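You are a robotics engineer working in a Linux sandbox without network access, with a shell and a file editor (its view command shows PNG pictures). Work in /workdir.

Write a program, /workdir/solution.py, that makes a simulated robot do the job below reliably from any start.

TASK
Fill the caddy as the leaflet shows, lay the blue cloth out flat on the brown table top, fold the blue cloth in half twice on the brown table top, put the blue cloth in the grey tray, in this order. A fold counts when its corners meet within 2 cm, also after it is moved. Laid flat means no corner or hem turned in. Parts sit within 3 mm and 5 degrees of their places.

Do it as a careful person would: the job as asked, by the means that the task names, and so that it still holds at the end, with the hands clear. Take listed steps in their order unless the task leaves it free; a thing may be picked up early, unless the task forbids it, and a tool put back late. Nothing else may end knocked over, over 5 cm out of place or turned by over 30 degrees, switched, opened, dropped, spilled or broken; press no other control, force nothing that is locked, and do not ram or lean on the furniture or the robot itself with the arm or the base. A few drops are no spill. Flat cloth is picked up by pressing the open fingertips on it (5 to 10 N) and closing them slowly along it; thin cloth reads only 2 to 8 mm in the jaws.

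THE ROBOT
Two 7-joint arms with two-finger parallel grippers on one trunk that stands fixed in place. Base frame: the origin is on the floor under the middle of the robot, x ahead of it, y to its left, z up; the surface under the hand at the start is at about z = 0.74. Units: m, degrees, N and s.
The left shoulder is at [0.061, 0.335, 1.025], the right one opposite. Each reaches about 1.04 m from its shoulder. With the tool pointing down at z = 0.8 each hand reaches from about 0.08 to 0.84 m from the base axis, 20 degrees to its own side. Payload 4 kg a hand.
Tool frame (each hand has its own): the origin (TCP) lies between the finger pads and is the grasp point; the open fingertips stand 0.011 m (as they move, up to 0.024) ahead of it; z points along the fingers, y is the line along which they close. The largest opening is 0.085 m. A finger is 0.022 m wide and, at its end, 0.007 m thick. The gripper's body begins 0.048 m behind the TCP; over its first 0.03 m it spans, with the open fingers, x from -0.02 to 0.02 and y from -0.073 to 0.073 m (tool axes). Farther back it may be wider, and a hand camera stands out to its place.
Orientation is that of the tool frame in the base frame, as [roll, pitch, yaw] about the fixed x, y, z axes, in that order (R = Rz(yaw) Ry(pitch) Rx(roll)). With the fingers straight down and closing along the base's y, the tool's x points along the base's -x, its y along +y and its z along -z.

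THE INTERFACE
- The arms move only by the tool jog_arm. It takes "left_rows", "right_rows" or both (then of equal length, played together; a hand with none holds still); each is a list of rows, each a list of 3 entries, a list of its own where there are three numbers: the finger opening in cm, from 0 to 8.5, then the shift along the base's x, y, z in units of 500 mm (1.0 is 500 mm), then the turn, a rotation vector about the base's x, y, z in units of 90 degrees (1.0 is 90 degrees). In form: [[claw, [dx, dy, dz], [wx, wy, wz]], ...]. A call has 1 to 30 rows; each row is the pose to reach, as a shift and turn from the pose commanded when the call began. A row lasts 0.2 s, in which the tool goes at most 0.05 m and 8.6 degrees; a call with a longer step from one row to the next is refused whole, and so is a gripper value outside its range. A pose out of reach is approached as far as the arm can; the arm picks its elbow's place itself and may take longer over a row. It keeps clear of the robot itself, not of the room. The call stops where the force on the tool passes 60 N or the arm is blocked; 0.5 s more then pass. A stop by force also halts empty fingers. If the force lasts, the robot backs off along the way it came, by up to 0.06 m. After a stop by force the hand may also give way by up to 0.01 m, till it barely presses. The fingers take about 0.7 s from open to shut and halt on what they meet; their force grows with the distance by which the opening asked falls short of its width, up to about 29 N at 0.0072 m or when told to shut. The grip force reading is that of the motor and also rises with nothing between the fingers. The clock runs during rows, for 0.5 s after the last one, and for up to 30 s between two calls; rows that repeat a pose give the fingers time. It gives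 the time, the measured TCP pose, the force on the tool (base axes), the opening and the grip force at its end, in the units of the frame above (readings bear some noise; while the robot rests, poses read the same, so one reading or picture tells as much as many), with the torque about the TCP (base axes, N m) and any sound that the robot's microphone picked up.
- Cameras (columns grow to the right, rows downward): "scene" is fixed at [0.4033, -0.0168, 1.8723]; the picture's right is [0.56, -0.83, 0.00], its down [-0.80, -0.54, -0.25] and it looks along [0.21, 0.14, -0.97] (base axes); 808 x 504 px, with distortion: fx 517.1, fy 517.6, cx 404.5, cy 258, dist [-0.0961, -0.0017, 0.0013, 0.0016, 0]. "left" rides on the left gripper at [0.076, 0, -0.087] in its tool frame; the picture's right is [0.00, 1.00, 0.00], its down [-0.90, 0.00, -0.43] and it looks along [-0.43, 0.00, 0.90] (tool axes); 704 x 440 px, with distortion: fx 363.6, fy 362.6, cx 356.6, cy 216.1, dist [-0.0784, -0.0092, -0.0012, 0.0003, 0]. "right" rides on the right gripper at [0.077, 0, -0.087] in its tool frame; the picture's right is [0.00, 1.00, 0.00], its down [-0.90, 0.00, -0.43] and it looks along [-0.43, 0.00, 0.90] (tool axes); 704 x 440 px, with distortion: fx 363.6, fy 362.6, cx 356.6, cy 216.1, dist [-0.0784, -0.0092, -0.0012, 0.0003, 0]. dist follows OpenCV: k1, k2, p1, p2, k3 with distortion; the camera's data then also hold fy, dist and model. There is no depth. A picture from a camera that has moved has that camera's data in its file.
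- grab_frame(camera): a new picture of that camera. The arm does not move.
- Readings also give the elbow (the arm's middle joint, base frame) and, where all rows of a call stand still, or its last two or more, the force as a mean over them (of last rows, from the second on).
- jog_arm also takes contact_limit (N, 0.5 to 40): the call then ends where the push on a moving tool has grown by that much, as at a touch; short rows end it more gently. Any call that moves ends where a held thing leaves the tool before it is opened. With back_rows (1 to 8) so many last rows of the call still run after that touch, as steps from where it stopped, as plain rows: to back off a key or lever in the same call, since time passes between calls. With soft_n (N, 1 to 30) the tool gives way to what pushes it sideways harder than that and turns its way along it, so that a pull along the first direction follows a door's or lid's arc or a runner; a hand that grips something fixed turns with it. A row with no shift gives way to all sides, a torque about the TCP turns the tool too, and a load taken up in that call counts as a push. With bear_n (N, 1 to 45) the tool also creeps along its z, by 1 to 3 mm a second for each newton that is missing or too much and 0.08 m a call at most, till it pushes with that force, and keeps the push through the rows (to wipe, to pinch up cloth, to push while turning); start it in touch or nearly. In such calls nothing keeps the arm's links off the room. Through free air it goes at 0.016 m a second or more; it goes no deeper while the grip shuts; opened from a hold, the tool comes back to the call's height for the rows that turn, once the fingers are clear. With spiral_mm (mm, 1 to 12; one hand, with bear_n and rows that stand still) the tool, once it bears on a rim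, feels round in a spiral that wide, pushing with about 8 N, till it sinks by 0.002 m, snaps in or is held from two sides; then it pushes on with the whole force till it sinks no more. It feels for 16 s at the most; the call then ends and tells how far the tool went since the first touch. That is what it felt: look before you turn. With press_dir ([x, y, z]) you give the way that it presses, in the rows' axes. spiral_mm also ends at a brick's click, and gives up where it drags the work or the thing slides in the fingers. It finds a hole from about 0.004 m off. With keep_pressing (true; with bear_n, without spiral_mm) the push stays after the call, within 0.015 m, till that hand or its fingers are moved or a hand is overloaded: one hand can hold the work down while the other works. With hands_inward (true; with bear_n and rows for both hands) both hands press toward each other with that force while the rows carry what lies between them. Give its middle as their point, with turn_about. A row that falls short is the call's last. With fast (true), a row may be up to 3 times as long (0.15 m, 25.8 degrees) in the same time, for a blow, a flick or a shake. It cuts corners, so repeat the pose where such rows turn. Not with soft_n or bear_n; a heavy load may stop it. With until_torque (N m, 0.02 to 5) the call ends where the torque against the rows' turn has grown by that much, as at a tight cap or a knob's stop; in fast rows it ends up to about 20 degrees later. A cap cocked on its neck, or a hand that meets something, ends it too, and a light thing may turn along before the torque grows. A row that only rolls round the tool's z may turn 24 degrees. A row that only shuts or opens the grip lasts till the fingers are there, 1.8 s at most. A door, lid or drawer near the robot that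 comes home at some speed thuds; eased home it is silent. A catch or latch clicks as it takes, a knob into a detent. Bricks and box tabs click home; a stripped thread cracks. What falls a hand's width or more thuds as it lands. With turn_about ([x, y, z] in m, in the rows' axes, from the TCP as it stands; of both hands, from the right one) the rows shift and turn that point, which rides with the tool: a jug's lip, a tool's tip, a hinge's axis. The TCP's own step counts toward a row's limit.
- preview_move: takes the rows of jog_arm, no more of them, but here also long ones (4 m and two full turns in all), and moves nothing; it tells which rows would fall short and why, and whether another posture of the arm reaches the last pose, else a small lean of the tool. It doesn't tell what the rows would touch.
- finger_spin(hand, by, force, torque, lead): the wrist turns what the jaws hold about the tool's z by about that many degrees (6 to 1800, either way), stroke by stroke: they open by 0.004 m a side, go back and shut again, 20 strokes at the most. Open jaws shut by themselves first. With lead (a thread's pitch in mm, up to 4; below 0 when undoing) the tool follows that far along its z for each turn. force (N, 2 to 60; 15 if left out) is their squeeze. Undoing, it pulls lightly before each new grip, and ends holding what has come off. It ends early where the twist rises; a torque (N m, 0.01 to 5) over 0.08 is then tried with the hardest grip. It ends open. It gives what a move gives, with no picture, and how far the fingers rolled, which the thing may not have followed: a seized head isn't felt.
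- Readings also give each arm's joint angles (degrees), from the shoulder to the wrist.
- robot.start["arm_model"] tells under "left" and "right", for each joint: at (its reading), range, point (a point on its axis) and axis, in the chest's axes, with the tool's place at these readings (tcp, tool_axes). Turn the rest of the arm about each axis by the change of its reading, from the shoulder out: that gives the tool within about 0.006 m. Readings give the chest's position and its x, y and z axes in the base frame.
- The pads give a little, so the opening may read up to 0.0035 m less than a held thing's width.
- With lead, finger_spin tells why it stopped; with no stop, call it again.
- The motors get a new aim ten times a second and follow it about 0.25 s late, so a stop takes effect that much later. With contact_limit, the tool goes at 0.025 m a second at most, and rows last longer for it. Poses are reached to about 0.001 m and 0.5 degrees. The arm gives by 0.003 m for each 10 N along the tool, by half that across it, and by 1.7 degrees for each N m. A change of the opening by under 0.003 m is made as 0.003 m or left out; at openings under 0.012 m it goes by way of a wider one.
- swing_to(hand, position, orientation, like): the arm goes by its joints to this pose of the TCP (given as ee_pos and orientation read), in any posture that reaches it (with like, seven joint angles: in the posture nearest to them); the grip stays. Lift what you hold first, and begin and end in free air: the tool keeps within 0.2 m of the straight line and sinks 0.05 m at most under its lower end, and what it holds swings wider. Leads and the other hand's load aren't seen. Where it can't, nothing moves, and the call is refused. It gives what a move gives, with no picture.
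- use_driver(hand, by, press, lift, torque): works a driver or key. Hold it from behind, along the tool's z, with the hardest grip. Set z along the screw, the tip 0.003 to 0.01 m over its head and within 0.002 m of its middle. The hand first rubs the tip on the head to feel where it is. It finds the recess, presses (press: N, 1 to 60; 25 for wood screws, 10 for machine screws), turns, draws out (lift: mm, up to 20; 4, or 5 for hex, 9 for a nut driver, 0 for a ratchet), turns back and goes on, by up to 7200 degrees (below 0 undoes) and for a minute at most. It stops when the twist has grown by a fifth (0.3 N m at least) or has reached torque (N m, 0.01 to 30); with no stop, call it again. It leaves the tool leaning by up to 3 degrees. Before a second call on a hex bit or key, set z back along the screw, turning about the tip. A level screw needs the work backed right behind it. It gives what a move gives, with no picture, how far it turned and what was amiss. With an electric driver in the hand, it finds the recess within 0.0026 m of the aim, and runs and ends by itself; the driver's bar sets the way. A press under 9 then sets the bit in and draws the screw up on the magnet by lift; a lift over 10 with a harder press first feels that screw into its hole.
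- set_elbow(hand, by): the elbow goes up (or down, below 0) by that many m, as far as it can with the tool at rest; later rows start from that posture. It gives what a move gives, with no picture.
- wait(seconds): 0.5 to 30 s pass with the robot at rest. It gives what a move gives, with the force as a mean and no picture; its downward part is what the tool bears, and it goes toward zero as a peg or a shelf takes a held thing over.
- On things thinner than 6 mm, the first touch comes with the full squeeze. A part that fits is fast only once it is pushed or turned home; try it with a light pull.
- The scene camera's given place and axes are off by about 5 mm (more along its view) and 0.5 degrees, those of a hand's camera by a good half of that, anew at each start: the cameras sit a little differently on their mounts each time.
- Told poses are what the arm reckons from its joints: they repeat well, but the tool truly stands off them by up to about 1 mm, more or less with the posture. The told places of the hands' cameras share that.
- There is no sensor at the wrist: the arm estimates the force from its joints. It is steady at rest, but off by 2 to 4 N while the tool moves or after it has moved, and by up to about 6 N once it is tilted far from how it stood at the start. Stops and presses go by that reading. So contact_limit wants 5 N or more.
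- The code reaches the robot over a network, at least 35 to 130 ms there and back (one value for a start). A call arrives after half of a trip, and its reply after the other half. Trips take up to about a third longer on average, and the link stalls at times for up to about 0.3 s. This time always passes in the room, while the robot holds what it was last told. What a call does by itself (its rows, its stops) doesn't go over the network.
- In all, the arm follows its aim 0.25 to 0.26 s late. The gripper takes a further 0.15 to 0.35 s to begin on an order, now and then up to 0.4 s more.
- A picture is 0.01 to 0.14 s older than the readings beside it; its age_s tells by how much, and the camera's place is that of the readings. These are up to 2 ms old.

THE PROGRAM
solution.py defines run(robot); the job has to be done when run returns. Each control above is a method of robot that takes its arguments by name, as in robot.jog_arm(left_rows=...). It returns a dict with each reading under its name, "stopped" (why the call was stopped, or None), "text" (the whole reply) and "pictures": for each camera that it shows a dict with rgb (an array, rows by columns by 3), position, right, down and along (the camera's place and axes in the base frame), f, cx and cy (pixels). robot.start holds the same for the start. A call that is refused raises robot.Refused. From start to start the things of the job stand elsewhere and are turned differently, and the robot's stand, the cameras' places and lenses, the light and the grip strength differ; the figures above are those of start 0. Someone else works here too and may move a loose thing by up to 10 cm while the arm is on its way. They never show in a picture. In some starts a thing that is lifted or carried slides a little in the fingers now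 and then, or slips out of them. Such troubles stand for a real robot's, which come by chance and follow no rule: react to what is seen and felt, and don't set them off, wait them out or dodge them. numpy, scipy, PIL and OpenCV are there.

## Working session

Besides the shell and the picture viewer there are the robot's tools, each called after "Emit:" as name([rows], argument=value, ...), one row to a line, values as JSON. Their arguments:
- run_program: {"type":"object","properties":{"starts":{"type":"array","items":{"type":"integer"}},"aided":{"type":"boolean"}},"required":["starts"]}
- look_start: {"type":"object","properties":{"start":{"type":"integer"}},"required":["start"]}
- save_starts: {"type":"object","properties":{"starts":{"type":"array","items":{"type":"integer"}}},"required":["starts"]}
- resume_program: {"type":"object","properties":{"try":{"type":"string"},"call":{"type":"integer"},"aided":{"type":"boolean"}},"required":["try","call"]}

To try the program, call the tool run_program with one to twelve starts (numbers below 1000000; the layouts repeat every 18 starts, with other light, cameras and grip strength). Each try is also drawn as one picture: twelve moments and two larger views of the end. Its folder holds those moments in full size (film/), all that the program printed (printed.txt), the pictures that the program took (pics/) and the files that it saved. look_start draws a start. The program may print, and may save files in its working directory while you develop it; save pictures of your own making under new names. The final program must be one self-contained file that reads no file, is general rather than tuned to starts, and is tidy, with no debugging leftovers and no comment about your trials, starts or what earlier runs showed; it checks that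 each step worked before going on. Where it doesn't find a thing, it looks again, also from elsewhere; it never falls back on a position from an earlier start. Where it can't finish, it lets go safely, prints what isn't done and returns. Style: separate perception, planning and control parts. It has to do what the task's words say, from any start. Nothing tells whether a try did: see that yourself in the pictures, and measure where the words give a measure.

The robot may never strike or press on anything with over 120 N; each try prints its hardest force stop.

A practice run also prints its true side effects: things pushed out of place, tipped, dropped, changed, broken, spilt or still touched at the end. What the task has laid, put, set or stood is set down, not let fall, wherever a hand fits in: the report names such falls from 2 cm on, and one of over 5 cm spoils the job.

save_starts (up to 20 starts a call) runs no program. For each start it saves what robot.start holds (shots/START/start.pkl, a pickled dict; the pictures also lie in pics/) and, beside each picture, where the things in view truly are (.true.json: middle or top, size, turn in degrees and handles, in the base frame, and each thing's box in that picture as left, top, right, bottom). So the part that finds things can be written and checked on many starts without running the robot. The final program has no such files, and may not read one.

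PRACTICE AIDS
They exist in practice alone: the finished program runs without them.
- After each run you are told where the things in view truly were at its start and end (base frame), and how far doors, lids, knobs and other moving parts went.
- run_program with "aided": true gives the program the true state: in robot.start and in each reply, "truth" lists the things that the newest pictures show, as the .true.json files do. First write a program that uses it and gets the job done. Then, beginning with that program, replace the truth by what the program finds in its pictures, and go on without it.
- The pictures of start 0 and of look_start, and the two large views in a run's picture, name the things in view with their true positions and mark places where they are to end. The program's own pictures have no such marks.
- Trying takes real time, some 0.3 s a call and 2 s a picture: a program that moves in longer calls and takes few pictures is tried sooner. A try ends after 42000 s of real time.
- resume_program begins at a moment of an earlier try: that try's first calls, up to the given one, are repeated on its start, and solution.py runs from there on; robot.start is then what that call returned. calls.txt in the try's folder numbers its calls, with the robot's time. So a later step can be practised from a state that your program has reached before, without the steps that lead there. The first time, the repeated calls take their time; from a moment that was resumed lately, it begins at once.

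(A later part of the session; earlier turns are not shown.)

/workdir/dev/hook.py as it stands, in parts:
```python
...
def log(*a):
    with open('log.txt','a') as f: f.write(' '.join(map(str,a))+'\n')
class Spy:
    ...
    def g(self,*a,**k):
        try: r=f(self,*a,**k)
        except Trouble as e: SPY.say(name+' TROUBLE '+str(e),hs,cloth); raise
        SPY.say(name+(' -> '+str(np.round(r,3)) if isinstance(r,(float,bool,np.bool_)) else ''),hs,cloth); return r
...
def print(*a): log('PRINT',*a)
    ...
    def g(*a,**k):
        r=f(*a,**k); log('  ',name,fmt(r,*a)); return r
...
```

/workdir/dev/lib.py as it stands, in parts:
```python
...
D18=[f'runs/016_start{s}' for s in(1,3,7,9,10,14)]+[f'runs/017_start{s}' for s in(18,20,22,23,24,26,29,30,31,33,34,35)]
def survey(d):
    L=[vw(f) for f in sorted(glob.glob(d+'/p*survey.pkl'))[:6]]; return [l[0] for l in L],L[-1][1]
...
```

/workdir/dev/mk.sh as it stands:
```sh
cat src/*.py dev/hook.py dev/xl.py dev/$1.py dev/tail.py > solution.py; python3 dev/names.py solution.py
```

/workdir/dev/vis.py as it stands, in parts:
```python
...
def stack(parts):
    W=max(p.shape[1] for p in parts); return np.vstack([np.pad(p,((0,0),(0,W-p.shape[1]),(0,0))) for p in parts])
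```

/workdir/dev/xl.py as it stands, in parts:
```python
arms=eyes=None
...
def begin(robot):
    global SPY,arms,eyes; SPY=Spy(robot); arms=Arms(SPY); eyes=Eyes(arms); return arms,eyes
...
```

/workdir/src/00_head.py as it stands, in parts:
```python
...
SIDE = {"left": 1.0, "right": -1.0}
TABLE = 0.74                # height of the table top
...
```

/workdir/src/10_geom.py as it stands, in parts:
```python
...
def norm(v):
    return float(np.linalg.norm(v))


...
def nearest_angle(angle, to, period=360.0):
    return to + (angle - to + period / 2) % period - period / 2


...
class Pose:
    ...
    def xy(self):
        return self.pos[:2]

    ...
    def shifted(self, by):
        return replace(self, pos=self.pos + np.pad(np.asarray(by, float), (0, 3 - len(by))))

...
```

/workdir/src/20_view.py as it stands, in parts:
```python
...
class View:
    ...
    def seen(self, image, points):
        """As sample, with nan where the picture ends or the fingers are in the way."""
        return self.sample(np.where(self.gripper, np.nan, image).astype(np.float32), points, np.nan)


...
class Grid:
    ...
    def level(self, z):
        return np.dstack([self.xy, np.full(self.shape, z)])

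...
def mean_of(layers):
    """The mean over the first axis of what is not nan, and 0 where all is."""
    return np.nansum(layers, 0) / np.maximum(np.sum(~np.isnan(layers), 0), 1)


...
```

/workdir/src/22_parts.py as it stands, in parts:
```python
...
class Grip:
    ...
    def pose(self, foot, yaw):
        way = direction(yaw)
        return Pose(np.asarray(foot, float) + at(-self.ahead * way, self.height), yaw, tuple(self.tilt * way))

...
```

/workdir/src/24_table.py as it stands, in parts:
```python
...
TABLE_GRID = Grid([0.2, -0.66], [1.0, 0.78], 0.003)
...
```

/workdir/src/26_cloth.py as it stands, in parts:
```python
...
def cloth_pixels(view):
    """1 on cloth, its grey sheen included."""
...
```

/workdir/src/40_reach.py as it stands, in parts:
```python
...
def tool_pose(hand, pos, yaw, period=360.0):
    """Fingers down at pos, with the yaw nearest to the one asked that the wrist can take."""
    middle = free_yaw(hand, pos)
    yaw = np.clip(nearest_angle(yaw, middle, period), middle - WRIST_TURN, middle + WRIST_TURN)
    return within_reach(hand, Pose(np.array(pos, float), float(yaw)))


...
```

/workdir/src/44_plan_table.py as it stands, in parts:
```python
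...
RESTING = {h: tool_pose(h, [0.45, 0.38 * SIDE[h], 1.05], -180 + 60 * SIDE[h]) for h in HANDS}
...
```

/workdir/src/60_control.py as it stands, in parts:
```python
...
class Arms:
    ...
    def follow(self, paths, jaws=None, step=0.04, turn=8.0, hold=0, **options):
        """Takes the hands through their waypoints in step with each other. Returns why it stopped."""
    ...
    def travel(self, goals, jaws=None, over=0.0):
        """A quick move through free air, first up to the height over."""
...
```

View /workdir/tmp/a.png

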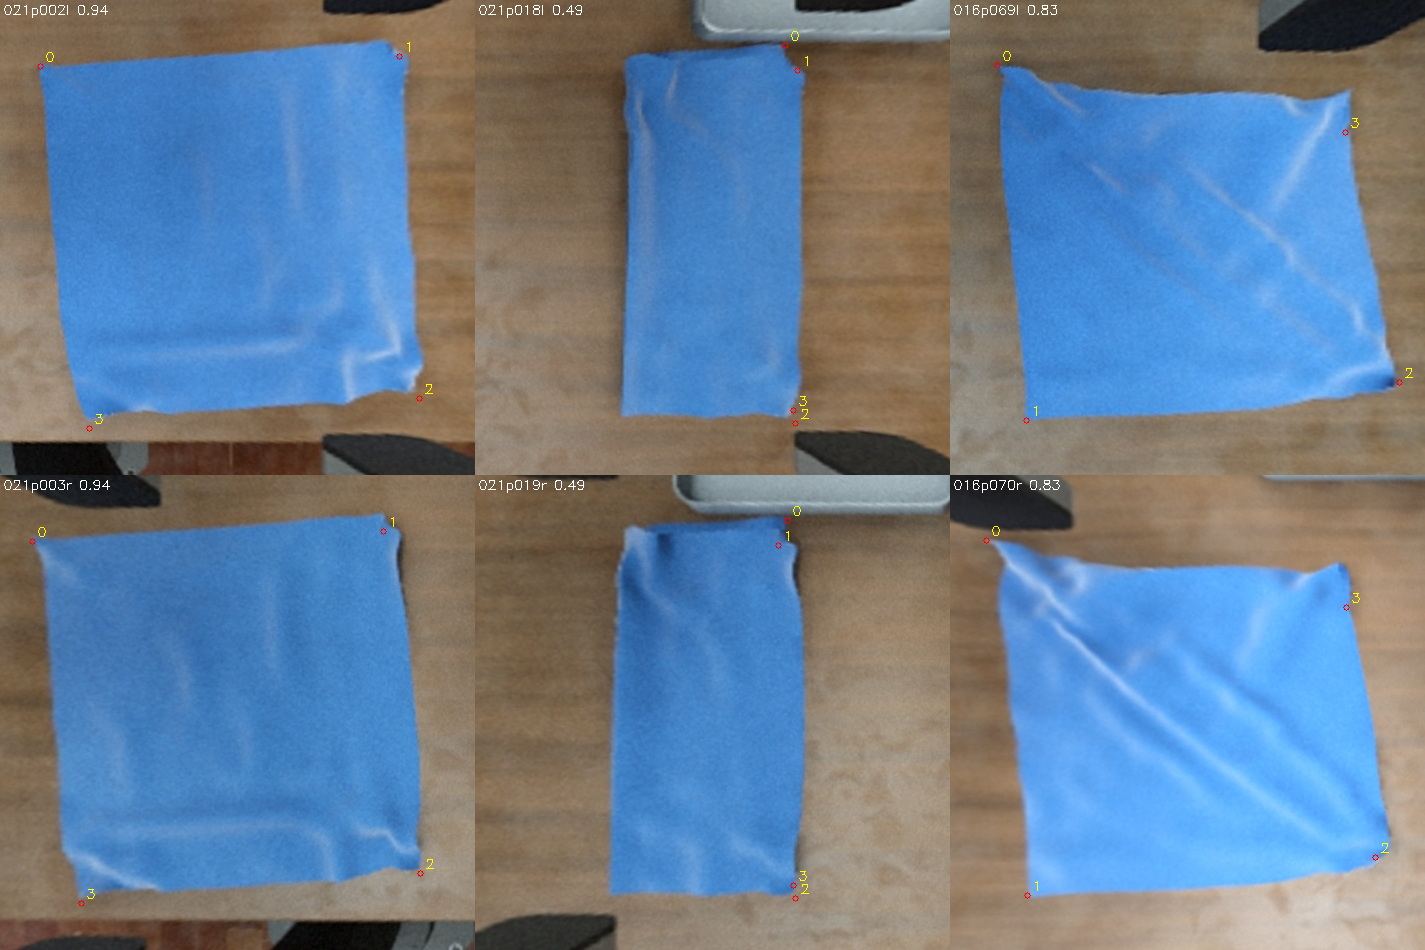

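```bash
cd /workdir
cat > tmp/t.py <<'E'
exec(open('/workdir/dev/lib.py').read())
for d in D18:
    V,T=survey(d); g=TABLE_GRID
    blue=mean_of(np.array([v.seen(cloth_pixels(v),g.level(TABLE+.01)) for v in V]))>.6
    rgb=np.stack([mean_of(np.array([v.seen(v.rgb[...,k],g.level(TABLE+.01)) for v in V])) for k in range(3)],-1)
    lab,n=ndimage.label(blue); s=''
    for k in range(1,n+1):
        m=lab==k
        if m.sum()>150: s+=f' | {g.xy[m].mean(0).round(2)} a{m.sum()*9e-2:.0f} w{ndimage.distance_transform_edt(m).max()*3:.0f} {np.median(rgb[m],0).round().astype(int)}'
    t=T.get('grey tray'); print(d[-2:],t and (np.round(t['centre'][:2],2),round(nearest_angle(t['turn'],0,90))) if t and 'turn' in t else t and np.round(t['centre'][:2],2),s)
print(T['grey tray'])
E
python3 tmp/t.py
cat > dev/g7.py <<'E'
def run(robot):
    begin(robot)
    for near,ys in(('left',(0.05,-.06,-.19,-.24)),('right',(0.18,.08,-.02,-.1))):
        far='right' if near=='left' else 'left'
        arms.travel(RESTING,0.0,over=1.0)
        for x in(.42,.5):
          for y in ys:
            P={near:tool_pose(near,[x,y,.92],0),far:tool_pose(far,[x+.114,y,.92],-180)}
            if y==ys[0] and x==.42: arms.travel({h:p.shifted([-.03 if h==near else .05,SIDE[h]*.1]) for h,p in P.items()})
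            s=arms.follow({h:[p] for h,p in P.items()},step=.04)
            log(near,x,y,s and s[:90],[(round(P[h].yaw),round(norm(P[h].lean)),round(norm(P[h].pos-arms.pose(h).pos)*1e3)) for h in(near,far)])
E
sh dev/mk.sh g7
```

```text
t1 [ 0.48 -0.12]  | [0.51 0.08] a251 w72 [ 74 122 178] | [ 0.58 -0.47] a35 w15 [105 141 198]
t3 [ 0.6  -0.26]  | [0.55 0.03] a179 w55 [ 88 143 207] | [0.73 0.55] a79 w15 [135 197 221] | [ 0.68 -0.57] a51 w27 [ 75 107 164]
t7 [ 0.38 -0.26]  | [ 0.51 -0.07] a195 w57 [ 75 125 186] | [0.63 0.5 ] a84 w15 [126 191 214] | [ 0.58 -0.6 ] a20 w15 [ 78 121 198]
t9 [ 0.54 -0.34]  | [ 0.61 -0.08] a220 w66 [ 77 128 188] | [0.73 0.5 ] a79 w15 [121 172 187] | [ 0.68 -0.6 ] a24 w18 [ 56 102 172]
10 [ 0.53 -0.14]  | [0.57 0.1 ] a165 w55 [ 65 115 177] | [ 0.63 -0.47] a43 w27 [ 90 120 182]
14 [ 0.51 -0.23]  | [0.48 0.09] a200 w63 [ 73 121 177] | [0.63 0.58] a39 w15 [111 172 188] | [ 0.58 -0.52] a45 w25 [ 88 116 168]
18 [ 0.65 -0.16]  | [0.58 0.15] a169 w59 [ 86 145 213] | [ 0.68 -0.47] a45 w25 [ 79 108 155]
20 [ 0.54 -0.21]  | [0.51 0.04] a176 w58 [ 84 134 195] | [0.67 0.58] a40 w15 [105 157 170] | [ 0.63 -0.52] a51 w27 [ 99 132 196] | [0.73 0.62] a16 w12 [ 82 146 158]
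22 [ 0.64 -0.24]  | [0.57 0.11] a242 w66 [ 83 132 192] | [0.74 0.6 ] a66 w12 [109 167 180] | [ 0.68 -0.52] a48 w24 [ 82 126 200]
23 [ 0.46 -0.23]  | [0.53 0.06] a214 w56 [ 82 127 188] | [0.63 0.58] a36 w12 [145 216 234] | [ 0.58 -0.52] a47 w24 [111 155 236]
24 [ 0.69 -0.14]  | [0.59 0.12] a182 w59 [ 79 134 203] | [ 0.68 -0.47] a48 w26 [ 90 126 196]
26 [ 0.52 -0.13]  | [0.64 0.1 ] a238 w62 [ 76 126 183] | [ 0.68 -0.47] a40 w26 [ 78 112 170]
29 [ 0.66 -0.37]  | [0.54 0.03] a236 w65 [ 71 117 176] | [0.68 0.55] a77 w15 [102 156 173] | [ 0.63 -0.57] a48 w27 [ 75 104 158]
30 [ 0.56 -0.21]  | [0.49 0.07] a186 w58 [ 81 133 201] | [0.68 0.59] a41 w15 [105 162 185] | [ 0.63 -0.52] a48 w26 [ 98 131 194]
31 [ 0.59 -0.24]  | [0.56 0.06] a289 w73 [ 81 128 176] | [0.73 0.59] a39 w15 [103 151 160] | [ 0.68 -0.52] a46 w26 [ 96 124 179]
33 [ 0.62 -0.2 ]  | [0.56 0.06] a218 w66 [ 77 124 182] | [0.68 0.58] a39 w15 [111 173 193] | [ 0.63 -0.52] a50 w26 [ 84 128 201]
34 [ 0.62 -0.11]  | [0.56 0.14] a187 w58 [ 82 132 193] | [ 0.68 -0.42] a42 w27 [ 95 127 184]
35 [ 0.46 -0.18]  | [0.53 0.1 ] a219 w64 [ 86 139 204] | [ 0.58 -0.47] a42 w24 [119 160 227]
{'name': 'grey tray', 'centre': [0.463, -0.182, 0.752], 'size': [0.215, 0.215, 0.024], 'yaw': -86.0, 'tilt': 0, 'foot_top_z': [0.74, 0.764]}
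```

Emit:
run_program(starts=[17], aided=true)

```text
start 17: the program ran to its end; ended at 57 s after 24 calls; force stops 0; side effects: none; picture: runs/032_start17/film.png
truly, at the start (base frame, m): cleaning caddy middle [0.591, 0.309, 0.755], turned 84.0 degrees; screen cleaner middle [0.315, 0.405, 0.791], turned -58.0 degrees; dusting brush middle [0.564, 0.484, 0.783], turned 49.0 degrees; swab tube middle [0.424, 0.272, 0.782], turned -29.0 degrees; putty tub middle [0.474, 0.339, 0.769], turned 178.0 degrees; blue cloth middle [0.524, 0.104, 0.758], its own corners [[0.426, 0.16, 0.75], [0.46, 0.113, 0.741], [0.545, 0.004, 0.741], [0.573, 0.146, 0.753]], 26% lying open; brown table top top [0.64, -0.18, 0.74], turned -90.0 degrees; cloth tray top [0.463, -0.182, 0.744], turned -86.0 degrees; grey tray middle [0.463, -0.182, 0.752], turned -86.0 degrees; teal patch lead middle [0.608, 0.653, 0.743]; white spacer middle [0.465, -0.36, 0.751], turned -90.0 degrees; caddy leaflet middle [0.834, 0.257, 0.873], turned -91.0 degrees; teal plug middle [0.718, 0.633, 0.746], turned -90.0 degrees; white spacer middle [0.39, -0.36, 0.751], turned -90.0 degrees; white spacer middle [0.465, -0.406, 0.751], turned -90.0 degrees; teal plug middle [0.718, 0.673, 0.746], turned -90.0 degrees
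truly, at the end (base frame, m): cleaning caddy middle [0.591, 0.309, 0.755], turned 84.0 degrees; screen cleaner middle [0.315, 0.405, 0.791], turned -58.0 degrees; dusting brush middle [0.564, 0.484, 0.783], turned 49.0 degrees; swab tube middle [0.424, 0.272, 0.782], turned -29.0 degrees; putty tub middle [0.474, 0.339, 0.769], turned 178.0 degrees; blue cloth middle [0.524, 0.104, 0.758], its own corners [[0.426, 0.16, 0.75], [0.46, 0.113, 0.741], [0.545, 0.004, 0.741], [0.573, 0.146, 0.753]], 26% lying open; brown table top top [0.64, -0.18, 0.74], turned -90.0 degrees; cloth tray top [0.463, -0.182, 0.744], turned -86.0 degrees; grey tray middle [0.463, -0.182, 0.752], turned -86.0 degrees; white spacer middle [0.465, -0.36, 0.751], turned -90.0 degrees; white spacer middle [0.39, -0.36, 0.751], turned -90.0 degrees; caddy leaflet middle [0.834, 0.257, 0.873], turned -91.0 degrees; white spacer middle [0.465, -0.406, 0.751], turned -90.0 degrees; white spacer middle [0.39, -0.406, 0.751], turned -90.0 degrees; white spacer middle [0.465, -0.452, 0.751], turned -90.0 degrees; white spacer middle [0.39, -0.452, 0.751], turned -90.0 degrees
```

```bash
cd /workdir; cat runs/032*/log.txt | cut -c1-200
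```

```text
left 0.42 0.05 None [(-360, 0, 1), (-180, 0, 0)]
left 0.42 -0.06 None [(-360, 0, 1), (-180, 0, 1)]
left 0.42 -0.19 the left arm fell short [(-360, 0, 58), (-180, 0, 33)]
left 0.42 -0.24 the left arm fell short [(-360, 0, 52), (-180, 0, 28)]
left 0.5 0.05 the left arm fell short [(-360, 0, 84), (-180, 0, 80)]
left 0.5 -0.06 the left arm fell short [(-360, 0, 13), (-180, 0, 1)]
left 0.5 -0.19 the left arm fell short [(-360, 1, 38), (-180, 0, 33)]
left 0.5 -0.24 None [(-360, 8, 1), (-180, 0, 1)]
right 0.42 0.18 None [(0, 0, 0), (-180, 0, 1)]
right 0.42 0.08 None [(0, 0, 2), (-180, 0, 1)]
right 0.42 -0.02 None [(0, 0, 1), (-180, 0, 1)]
right 0.42 -0.1 None [(0, 0, 0), (-180, 0, 1)]
right 0.5 0.18 None [(0, 0, 1), (-180, 0, 2)]
right 0.5 0.08 None [(0, 0, 2), (-180, 0, 2)]
right 0.5 -0.02 None [(0, 0, 1), (-180, 0, 2)]
right 0.5 -0.1 the right arm fell short [(-4, 0, 41), (-180, 5, 58)]
```

```bash
cd /workdir
cat src/42_plan_caddy.py src/80_caddy_job.py
```

```text
# ---------------------------------------------------------------- planning: the caddy

CARRY = TABLE + 0.122               # a foot at this height passes over every part


def part_posts(part, foot):
    return [[*foot[:2], radius, foot[2] + high] for _, high, radius, _ in part.bands[-2:]]


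def caddy_posts(caddy):
    return [[*caddy.point([x, y]), 0.016, CADDY_TOP] for x in np.linspace(-0.09, 0.09, 9) for y in (-0.015, 0.015)]


def wide_jaws(part):
    return 200 * part.radius + 1.6


def best_yaw(hand, grip, foot, jaws, posts, liked=None):
    """The cost and the yaw of the easiest way to hold a part at foot and lift it straight up."""
    options = []
    for offset in np.linspace(-WRIST_TURN + 4, WRIST_TURN - 4, 37):
        yaw = free_yaw(hand, foot) + offset
        low, high = grip.pose(foot, yaw), grip.pose(at(foot, CARRY), yaw)
        gap = gap_to_posts(low, jaws, posts)
        reach = min(reach_margin(hand, low), reach_margin(hand, high))
        cost = 200 * max(0.0, -reach) + 30 * max(0.0, 0.025 - gap) + 500 * max(0.0, 0.002 - gap)
        cost += abs(offset) / 500 if liked is None else abs(nearest_angle(yaw - liked, 0)) / 150
        options.append((cost, float(yaw)))
    return min(options)


def plan_grip(hand, part, foot, hole, caddy, posts, neighbours):
    """The grip that suits both the part's place and its hole, and the yaw for taking it."""
    options = []
    for tilt in (0, 8, -8, 16, -16, 24, -24):
        grip = Grip(tilt, 0.0, part.hold_at)
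        taking, yaw = best_yaw(hand, grip, foot, wide_jaws(part), posts)
        putting, _ = best_yaw(hand, grip, hole, wide_jaws(part) - 0.6, neighbours, caddy.yaw + 180)
        options.append((taking + putting + abs(tilt) / 24, grip, yaw))
    return min(options, key=lambda option: option[0])[1:]


def lying_pose(hand, part, stance, flip, lean=0.0):
    """Astride a lying part, the camera looking toward its top (flip 0) or foot (180), the hand leaning toward its top."""
    middle = at(stance.foot + 0.47 * part.height * stance.axis, TABLE + max(part.radius, 0.026))
    return Pose(middle, nearest_angle(bearing(stance.axis) + flip, free_yaw(hand, middle)), tuple(-lean * stance.axis[:2]))


def plan_taking_level(hand, part, stance):
    """The pose that takes a lying part from straight above."""
    poses = [lying_pose(hand, part, stance, flip) for flip in (0, 180)]
    return within_reach(hand, min(poses, key=lambda pose: abs(pose.yaw - free_yaw(hand, pose.pos))))


def plan_raising(hand, part, stance, posts):
    """The leaning pose that takes a lying part so that it can be stood up, and the grip then. None if there is none."""
    for flip, lean in ((0, 50), (180, 35), (0, 42), (180, 25)):
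        pose, sign = lying_pose(hand, part, stance, flip, lean), -1 if flip else 1
        reach = min(reach_margin(hand, pose), reach_margin(hand, pose.at_height(0.9)))
        if abs(pose.yaw - free_yaw(hand, pose.pos)) < 120 and reach > 0 and gap_to_posts(pose, wide_jaws(part), posts) > 0.003:
            return pose, Grip(sign * (90 - lean), sign * (pose.pos[2] - stance.foot[2]), 0.47 * part.height)
    return None


def plan_relaying(hand, part, spot, posts):
    """How to lay a part on a free spot so that it can be raised from there, even if it turns a little."""
    stances = [Stance(at(spot, TABLE + part.radius) - 0.47 * part.height * axis, axis)
               for axis in (at(direction(turn), 0) for turn in range(0, 360, 15))]
    good = np.array([plan_raising(hand, part, stance, posts) is not None for stance in stances], float)
    return stances[int(np.argmax(good * ndimage.gaussian_filter1d(good, 2, mode="wrap")))]


# ---------------------------------------------------------------- the job: the caddy

class CaddyWork:
    """Puts the parts into the caddy with the left hand, in the leaflet's order."""

    HAND = "left"
    NUDGES = np.array([(0, 0), (0, 0), (1, 0), (-1, 0), (0, 1), (0, -1), (1, 1), (-1, -1), (1, -1), (-1, 1)]) * 0.0014

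    def __init__(self, arms, eyes):
        self.arms, self.eyes = arms, eyes
        self.caddy, self.loose, self.seated, self.views = None, {}, [], []

    def fill(self, views):
        self.scan(views)
        for part in PARTS:
            for attempt in itertools.count(1):
                try:
                    self.put(part)
                    break
                except Trouble as trouble:
                    if attempt == 6:
                        raise Trouble(f"the {part.name} is not in the caddy: {trouble}")
                    print(f"{part.name}: {trouble}; looking again")
                    self.arms.let_go()
                    self.scan(self.eyes.survey([self.HAND], attempt - 1))
        return self.caddy

    def scan(self, views):
        """Finds the caddy and the parts that are not in it."""
        self.views = views
        self.locate_caddy(views)
        self.loose = {part: find_part(views, part, TABLE_GRID) for part in PARTS if part not in self.seated}

    def locate_caddy(self, views=None):
        like = self.caddy.yaw if self.seated else None
        self.caddy = self.eyes.search("caddy", lambda seen: find_caddy(seen, TABLE_GRID, self.in_caddy(), like), [self.HAND], views)

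    def hole(self, part):
        return at(self.caddy.point([part.place, 0]), CADDY_FLOOR)

    def in_caddy(self):
        return [(part, Stance(self.hole(part))) for part in self.seated]

    def posts(self, but=None):
        standing = [(p, s) for p, s in [*self.loose.items(), *self.in_caddy()] if p != but and s and s.upright]
        return [post for part, stance in standing for post in part_posts(part, stance.foot)]

    def put(self, part):
        if self.loose[part] is None:
            self.loose[part] = self.eyes.search(part.name, lambda seen: find_part(seen, part, TABLE_GRID), [self.HAND])
        if not self.loose[part].upright:
            self.stand_up(part)
        grip = self.pick(part)
        self.insert(part, *self.aim(part, grip))
        self.check_seat(part)

    def close_look(self, part, pose):
        """Looks at a loose part from this pose. Returns whether it is still where it was thought to be."""
        self.arms.travel({self.HAND: pose}, OPEN, over=0.9)
        view, before = self.eyes.look(self.HAND), self.loose[part]
        found = find_part([view], part, Grid(before.foot[:2] - 0.16, before.foot[:2] + 0.16, 0.002))
        stance, share = refine_part([view], part, found or before)
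        if found is None and share < 0.45:
            raise Trouble("it is not where it was")
        self.loose[part] = right_way_round(view, part, stance)
        moved = stance.foot - before.foot + part.height / 2 * (stance.axis - before.axis)
        return norm(moved) < 0.015 and stance.upright == before.upright

    def clasp(self, part, path):
        self.arms.go({self.HAND: path}, jaws=wide_jaws(part), step=0.025)
        self.arms.set_jaws([self.HAND], 200 * part.radius - part.squeeze)
        if self.arms.opening(self.HAND) < 2 * part.radius - 0.004:
            raise Trouble("the fingers closed on nothing")

    def release(self, part):
        self.arms.set_jaws([self.HAND], wide_jaws(part) - 0.6)
        self.arms.go({self.HAND: [self.arms.pose(self.HAND).at_height(0.89)]})

    def pick(self, part):
        for _ in range(4):
            foot, others = self.loose[part].foot, self.posts(part)
            grip, yaw = plan_grip(self.HAND, part, foot, self.hole(part), self.caddy, others + caddy_posts(self.caddy), others)
            if self.close_look(part, grip.pose(foot + [0, 0, 0.135 - grip.height], yaw)):
                foot = self.loose[part].foot
                self.clasp(part, [grip.pose(foot + [0, 0, 0.13 - grip.height], yaw), grip.pose(foot, yaw)])
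                return grip
            if not self.loose[part].upright:
                break
        raise Trouble("it does not stay where it is")

    def aim(self, part, grip):
        """Holds the part over its hole and measures both. Returns the grip as it now is, and the yaw."""
        for _ in range(4):
            hole = self.hole(part)
            _, yaw = best_yaw(self.HAND, grip, hole, wide_jaws(part) - 0.6, self.posts(part), self.caddy.yaw + 180)
            self.arms.travel({self.HAND: grip.pose(at(hole, CARRY), yaw)}, over=CARRY + grip.height + 0.012)
            view, held = self.eyes.look(self.HAND), grip.stance(self.arms.pose(self.HAND))
            slide, match = slide_of(view, part, held)
            if match < 0.72 or not -0.005 < slide < 0.018:
                self.set_down(part, grip, self.loose[part].foot)
                raise Trouble("it has shifted in the fingers")
            if slide > 0.003:
                grip = replace(grip, height=grip.height + slide)
                held = grip.stance(self.arms.pose(self.HAND))
            caddy, share = refine_caddy([view], self.caddy, [*self.in_caddy(), (part, held)])
            if share > 0.6 and norm(caddy.xy - self.caddy.xy) < 0.012:
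                self.caddy = caddy
                return grip, yaw
            self.locate_caddy()
        self.set_down(part, grip, self.loose[part].foot)
        raise Trouble("its hole is not to be seen")

    def insert(self, part, grip, yaw):
        """Lowers the part into its hole. Where it meets the rim, it is lifted and tried a hair aside."""
        for count, nudge in enumerate(self.NUDGES):
            if count == 1:
                grip, yaw = self.aim(part, grip)
            hole = self.hole(part) + at(Placed(np.zeros(2), yaw).way(nudge), 0)
            self.arms.go({self.HAND: [grip.pose(at(hole, CADDY_TOP + 0.008), yaw)]}, step=0.03)
            if self.arms.lower(self.HAND, grip.pose(hole - 0.006 * UP, yaw)) < 0.006 + 0.009:
                self.release(part)
                return
            self.arms.go({self.HAND: [self.arms.pose(self.HAND).shifted([0, 0, 0.01])]})
        self.set_down(part, grip, self.loose[part].foot)
        raise Trouble("it does not go into its hole")

    def check_seat(self, part):
        self.arms.set_jaws([self.HAND], OPEN)
        view, hole = self.eyes.look(self.HAND), self.hole(part)
        stance, share = refine_part([view], part, Stance(hole))
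        if share < 0.33 or norm(stance.foot - hole) > 0.005:
            raise Trouble("it does not stand in its hole")
        self.seated.append(part)
        del self.loose[part]

    def set_down(self, part, grip, foot):
        """Stands the held part on the table."""
        _, yaw = best_yaw(self.HAND, grip, foot, wide_jaws(part), self.posts(part) + caddy_posts(self.caddy))
        self.arms.travel({self.HAND: grip.pose(foot + 0.04 * UP, yaw)}, over=CARRY + grip.height)
        self.arms.lower(self.HAND, grip.pose(foot - 0.012 * UP, yaw))
        self.release(part)
        self.loose[part] = Stance(at(foot, TABLE))

    def stand_up(self, part):
        """Stands a fallen part up: it is taken with the hand leaning toward its top, and put down leaning
        the other way. If the arm can't take it so, it is first laid on a free spot where it can."""
        spot = free_spot(bare_table(self.views, TABLE_GRID), TABLE_GRID, SHOULDER[self.HAND][:2] + [0.5, -0.12])
        for _ in range(7):
            if self.loose[part].upright:
                return
            above = plan_taking_level(self.HAND, part, self.loose[part]).at_height(0.87)
            if not self.close_look(part, within_reach(self.HAND, above)):
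                continue
            stance, posts = self.loose[part], self.posts(part) + caddy_posts(self.caddy)
            pose, grip = plan_raising(self.HAND, part, stance, posts) or (plan_taking_level(self.HAND, part, stance), None)
            self.clasp(part, [pose.at_height(0.88), pose])
            if grip:
                self.arms.go({self.HAND: [pose.at_height(CARRY + grip.height)]})
                self.set_down(part, grip, at(spot, TABLE))
                return
            laid = plan_relaying(self.HAND, part, spot, posts)
            goal = tool_pose(self.HAND, at(spot, pose.pos[2]), pose.yaw + bearing(laid.axis) - bearing(stance.axis))
            self.arms.travel({self.HAND: goal.shifted([0, 0, 0.012])}, over=0.89)
            self.arms.lower(self.HAND, goal.shifted([0, 0, -0.003]))
            self.release(part)
            self.loose[part] = laid
        raise Trouble("it can't be stood up")
```

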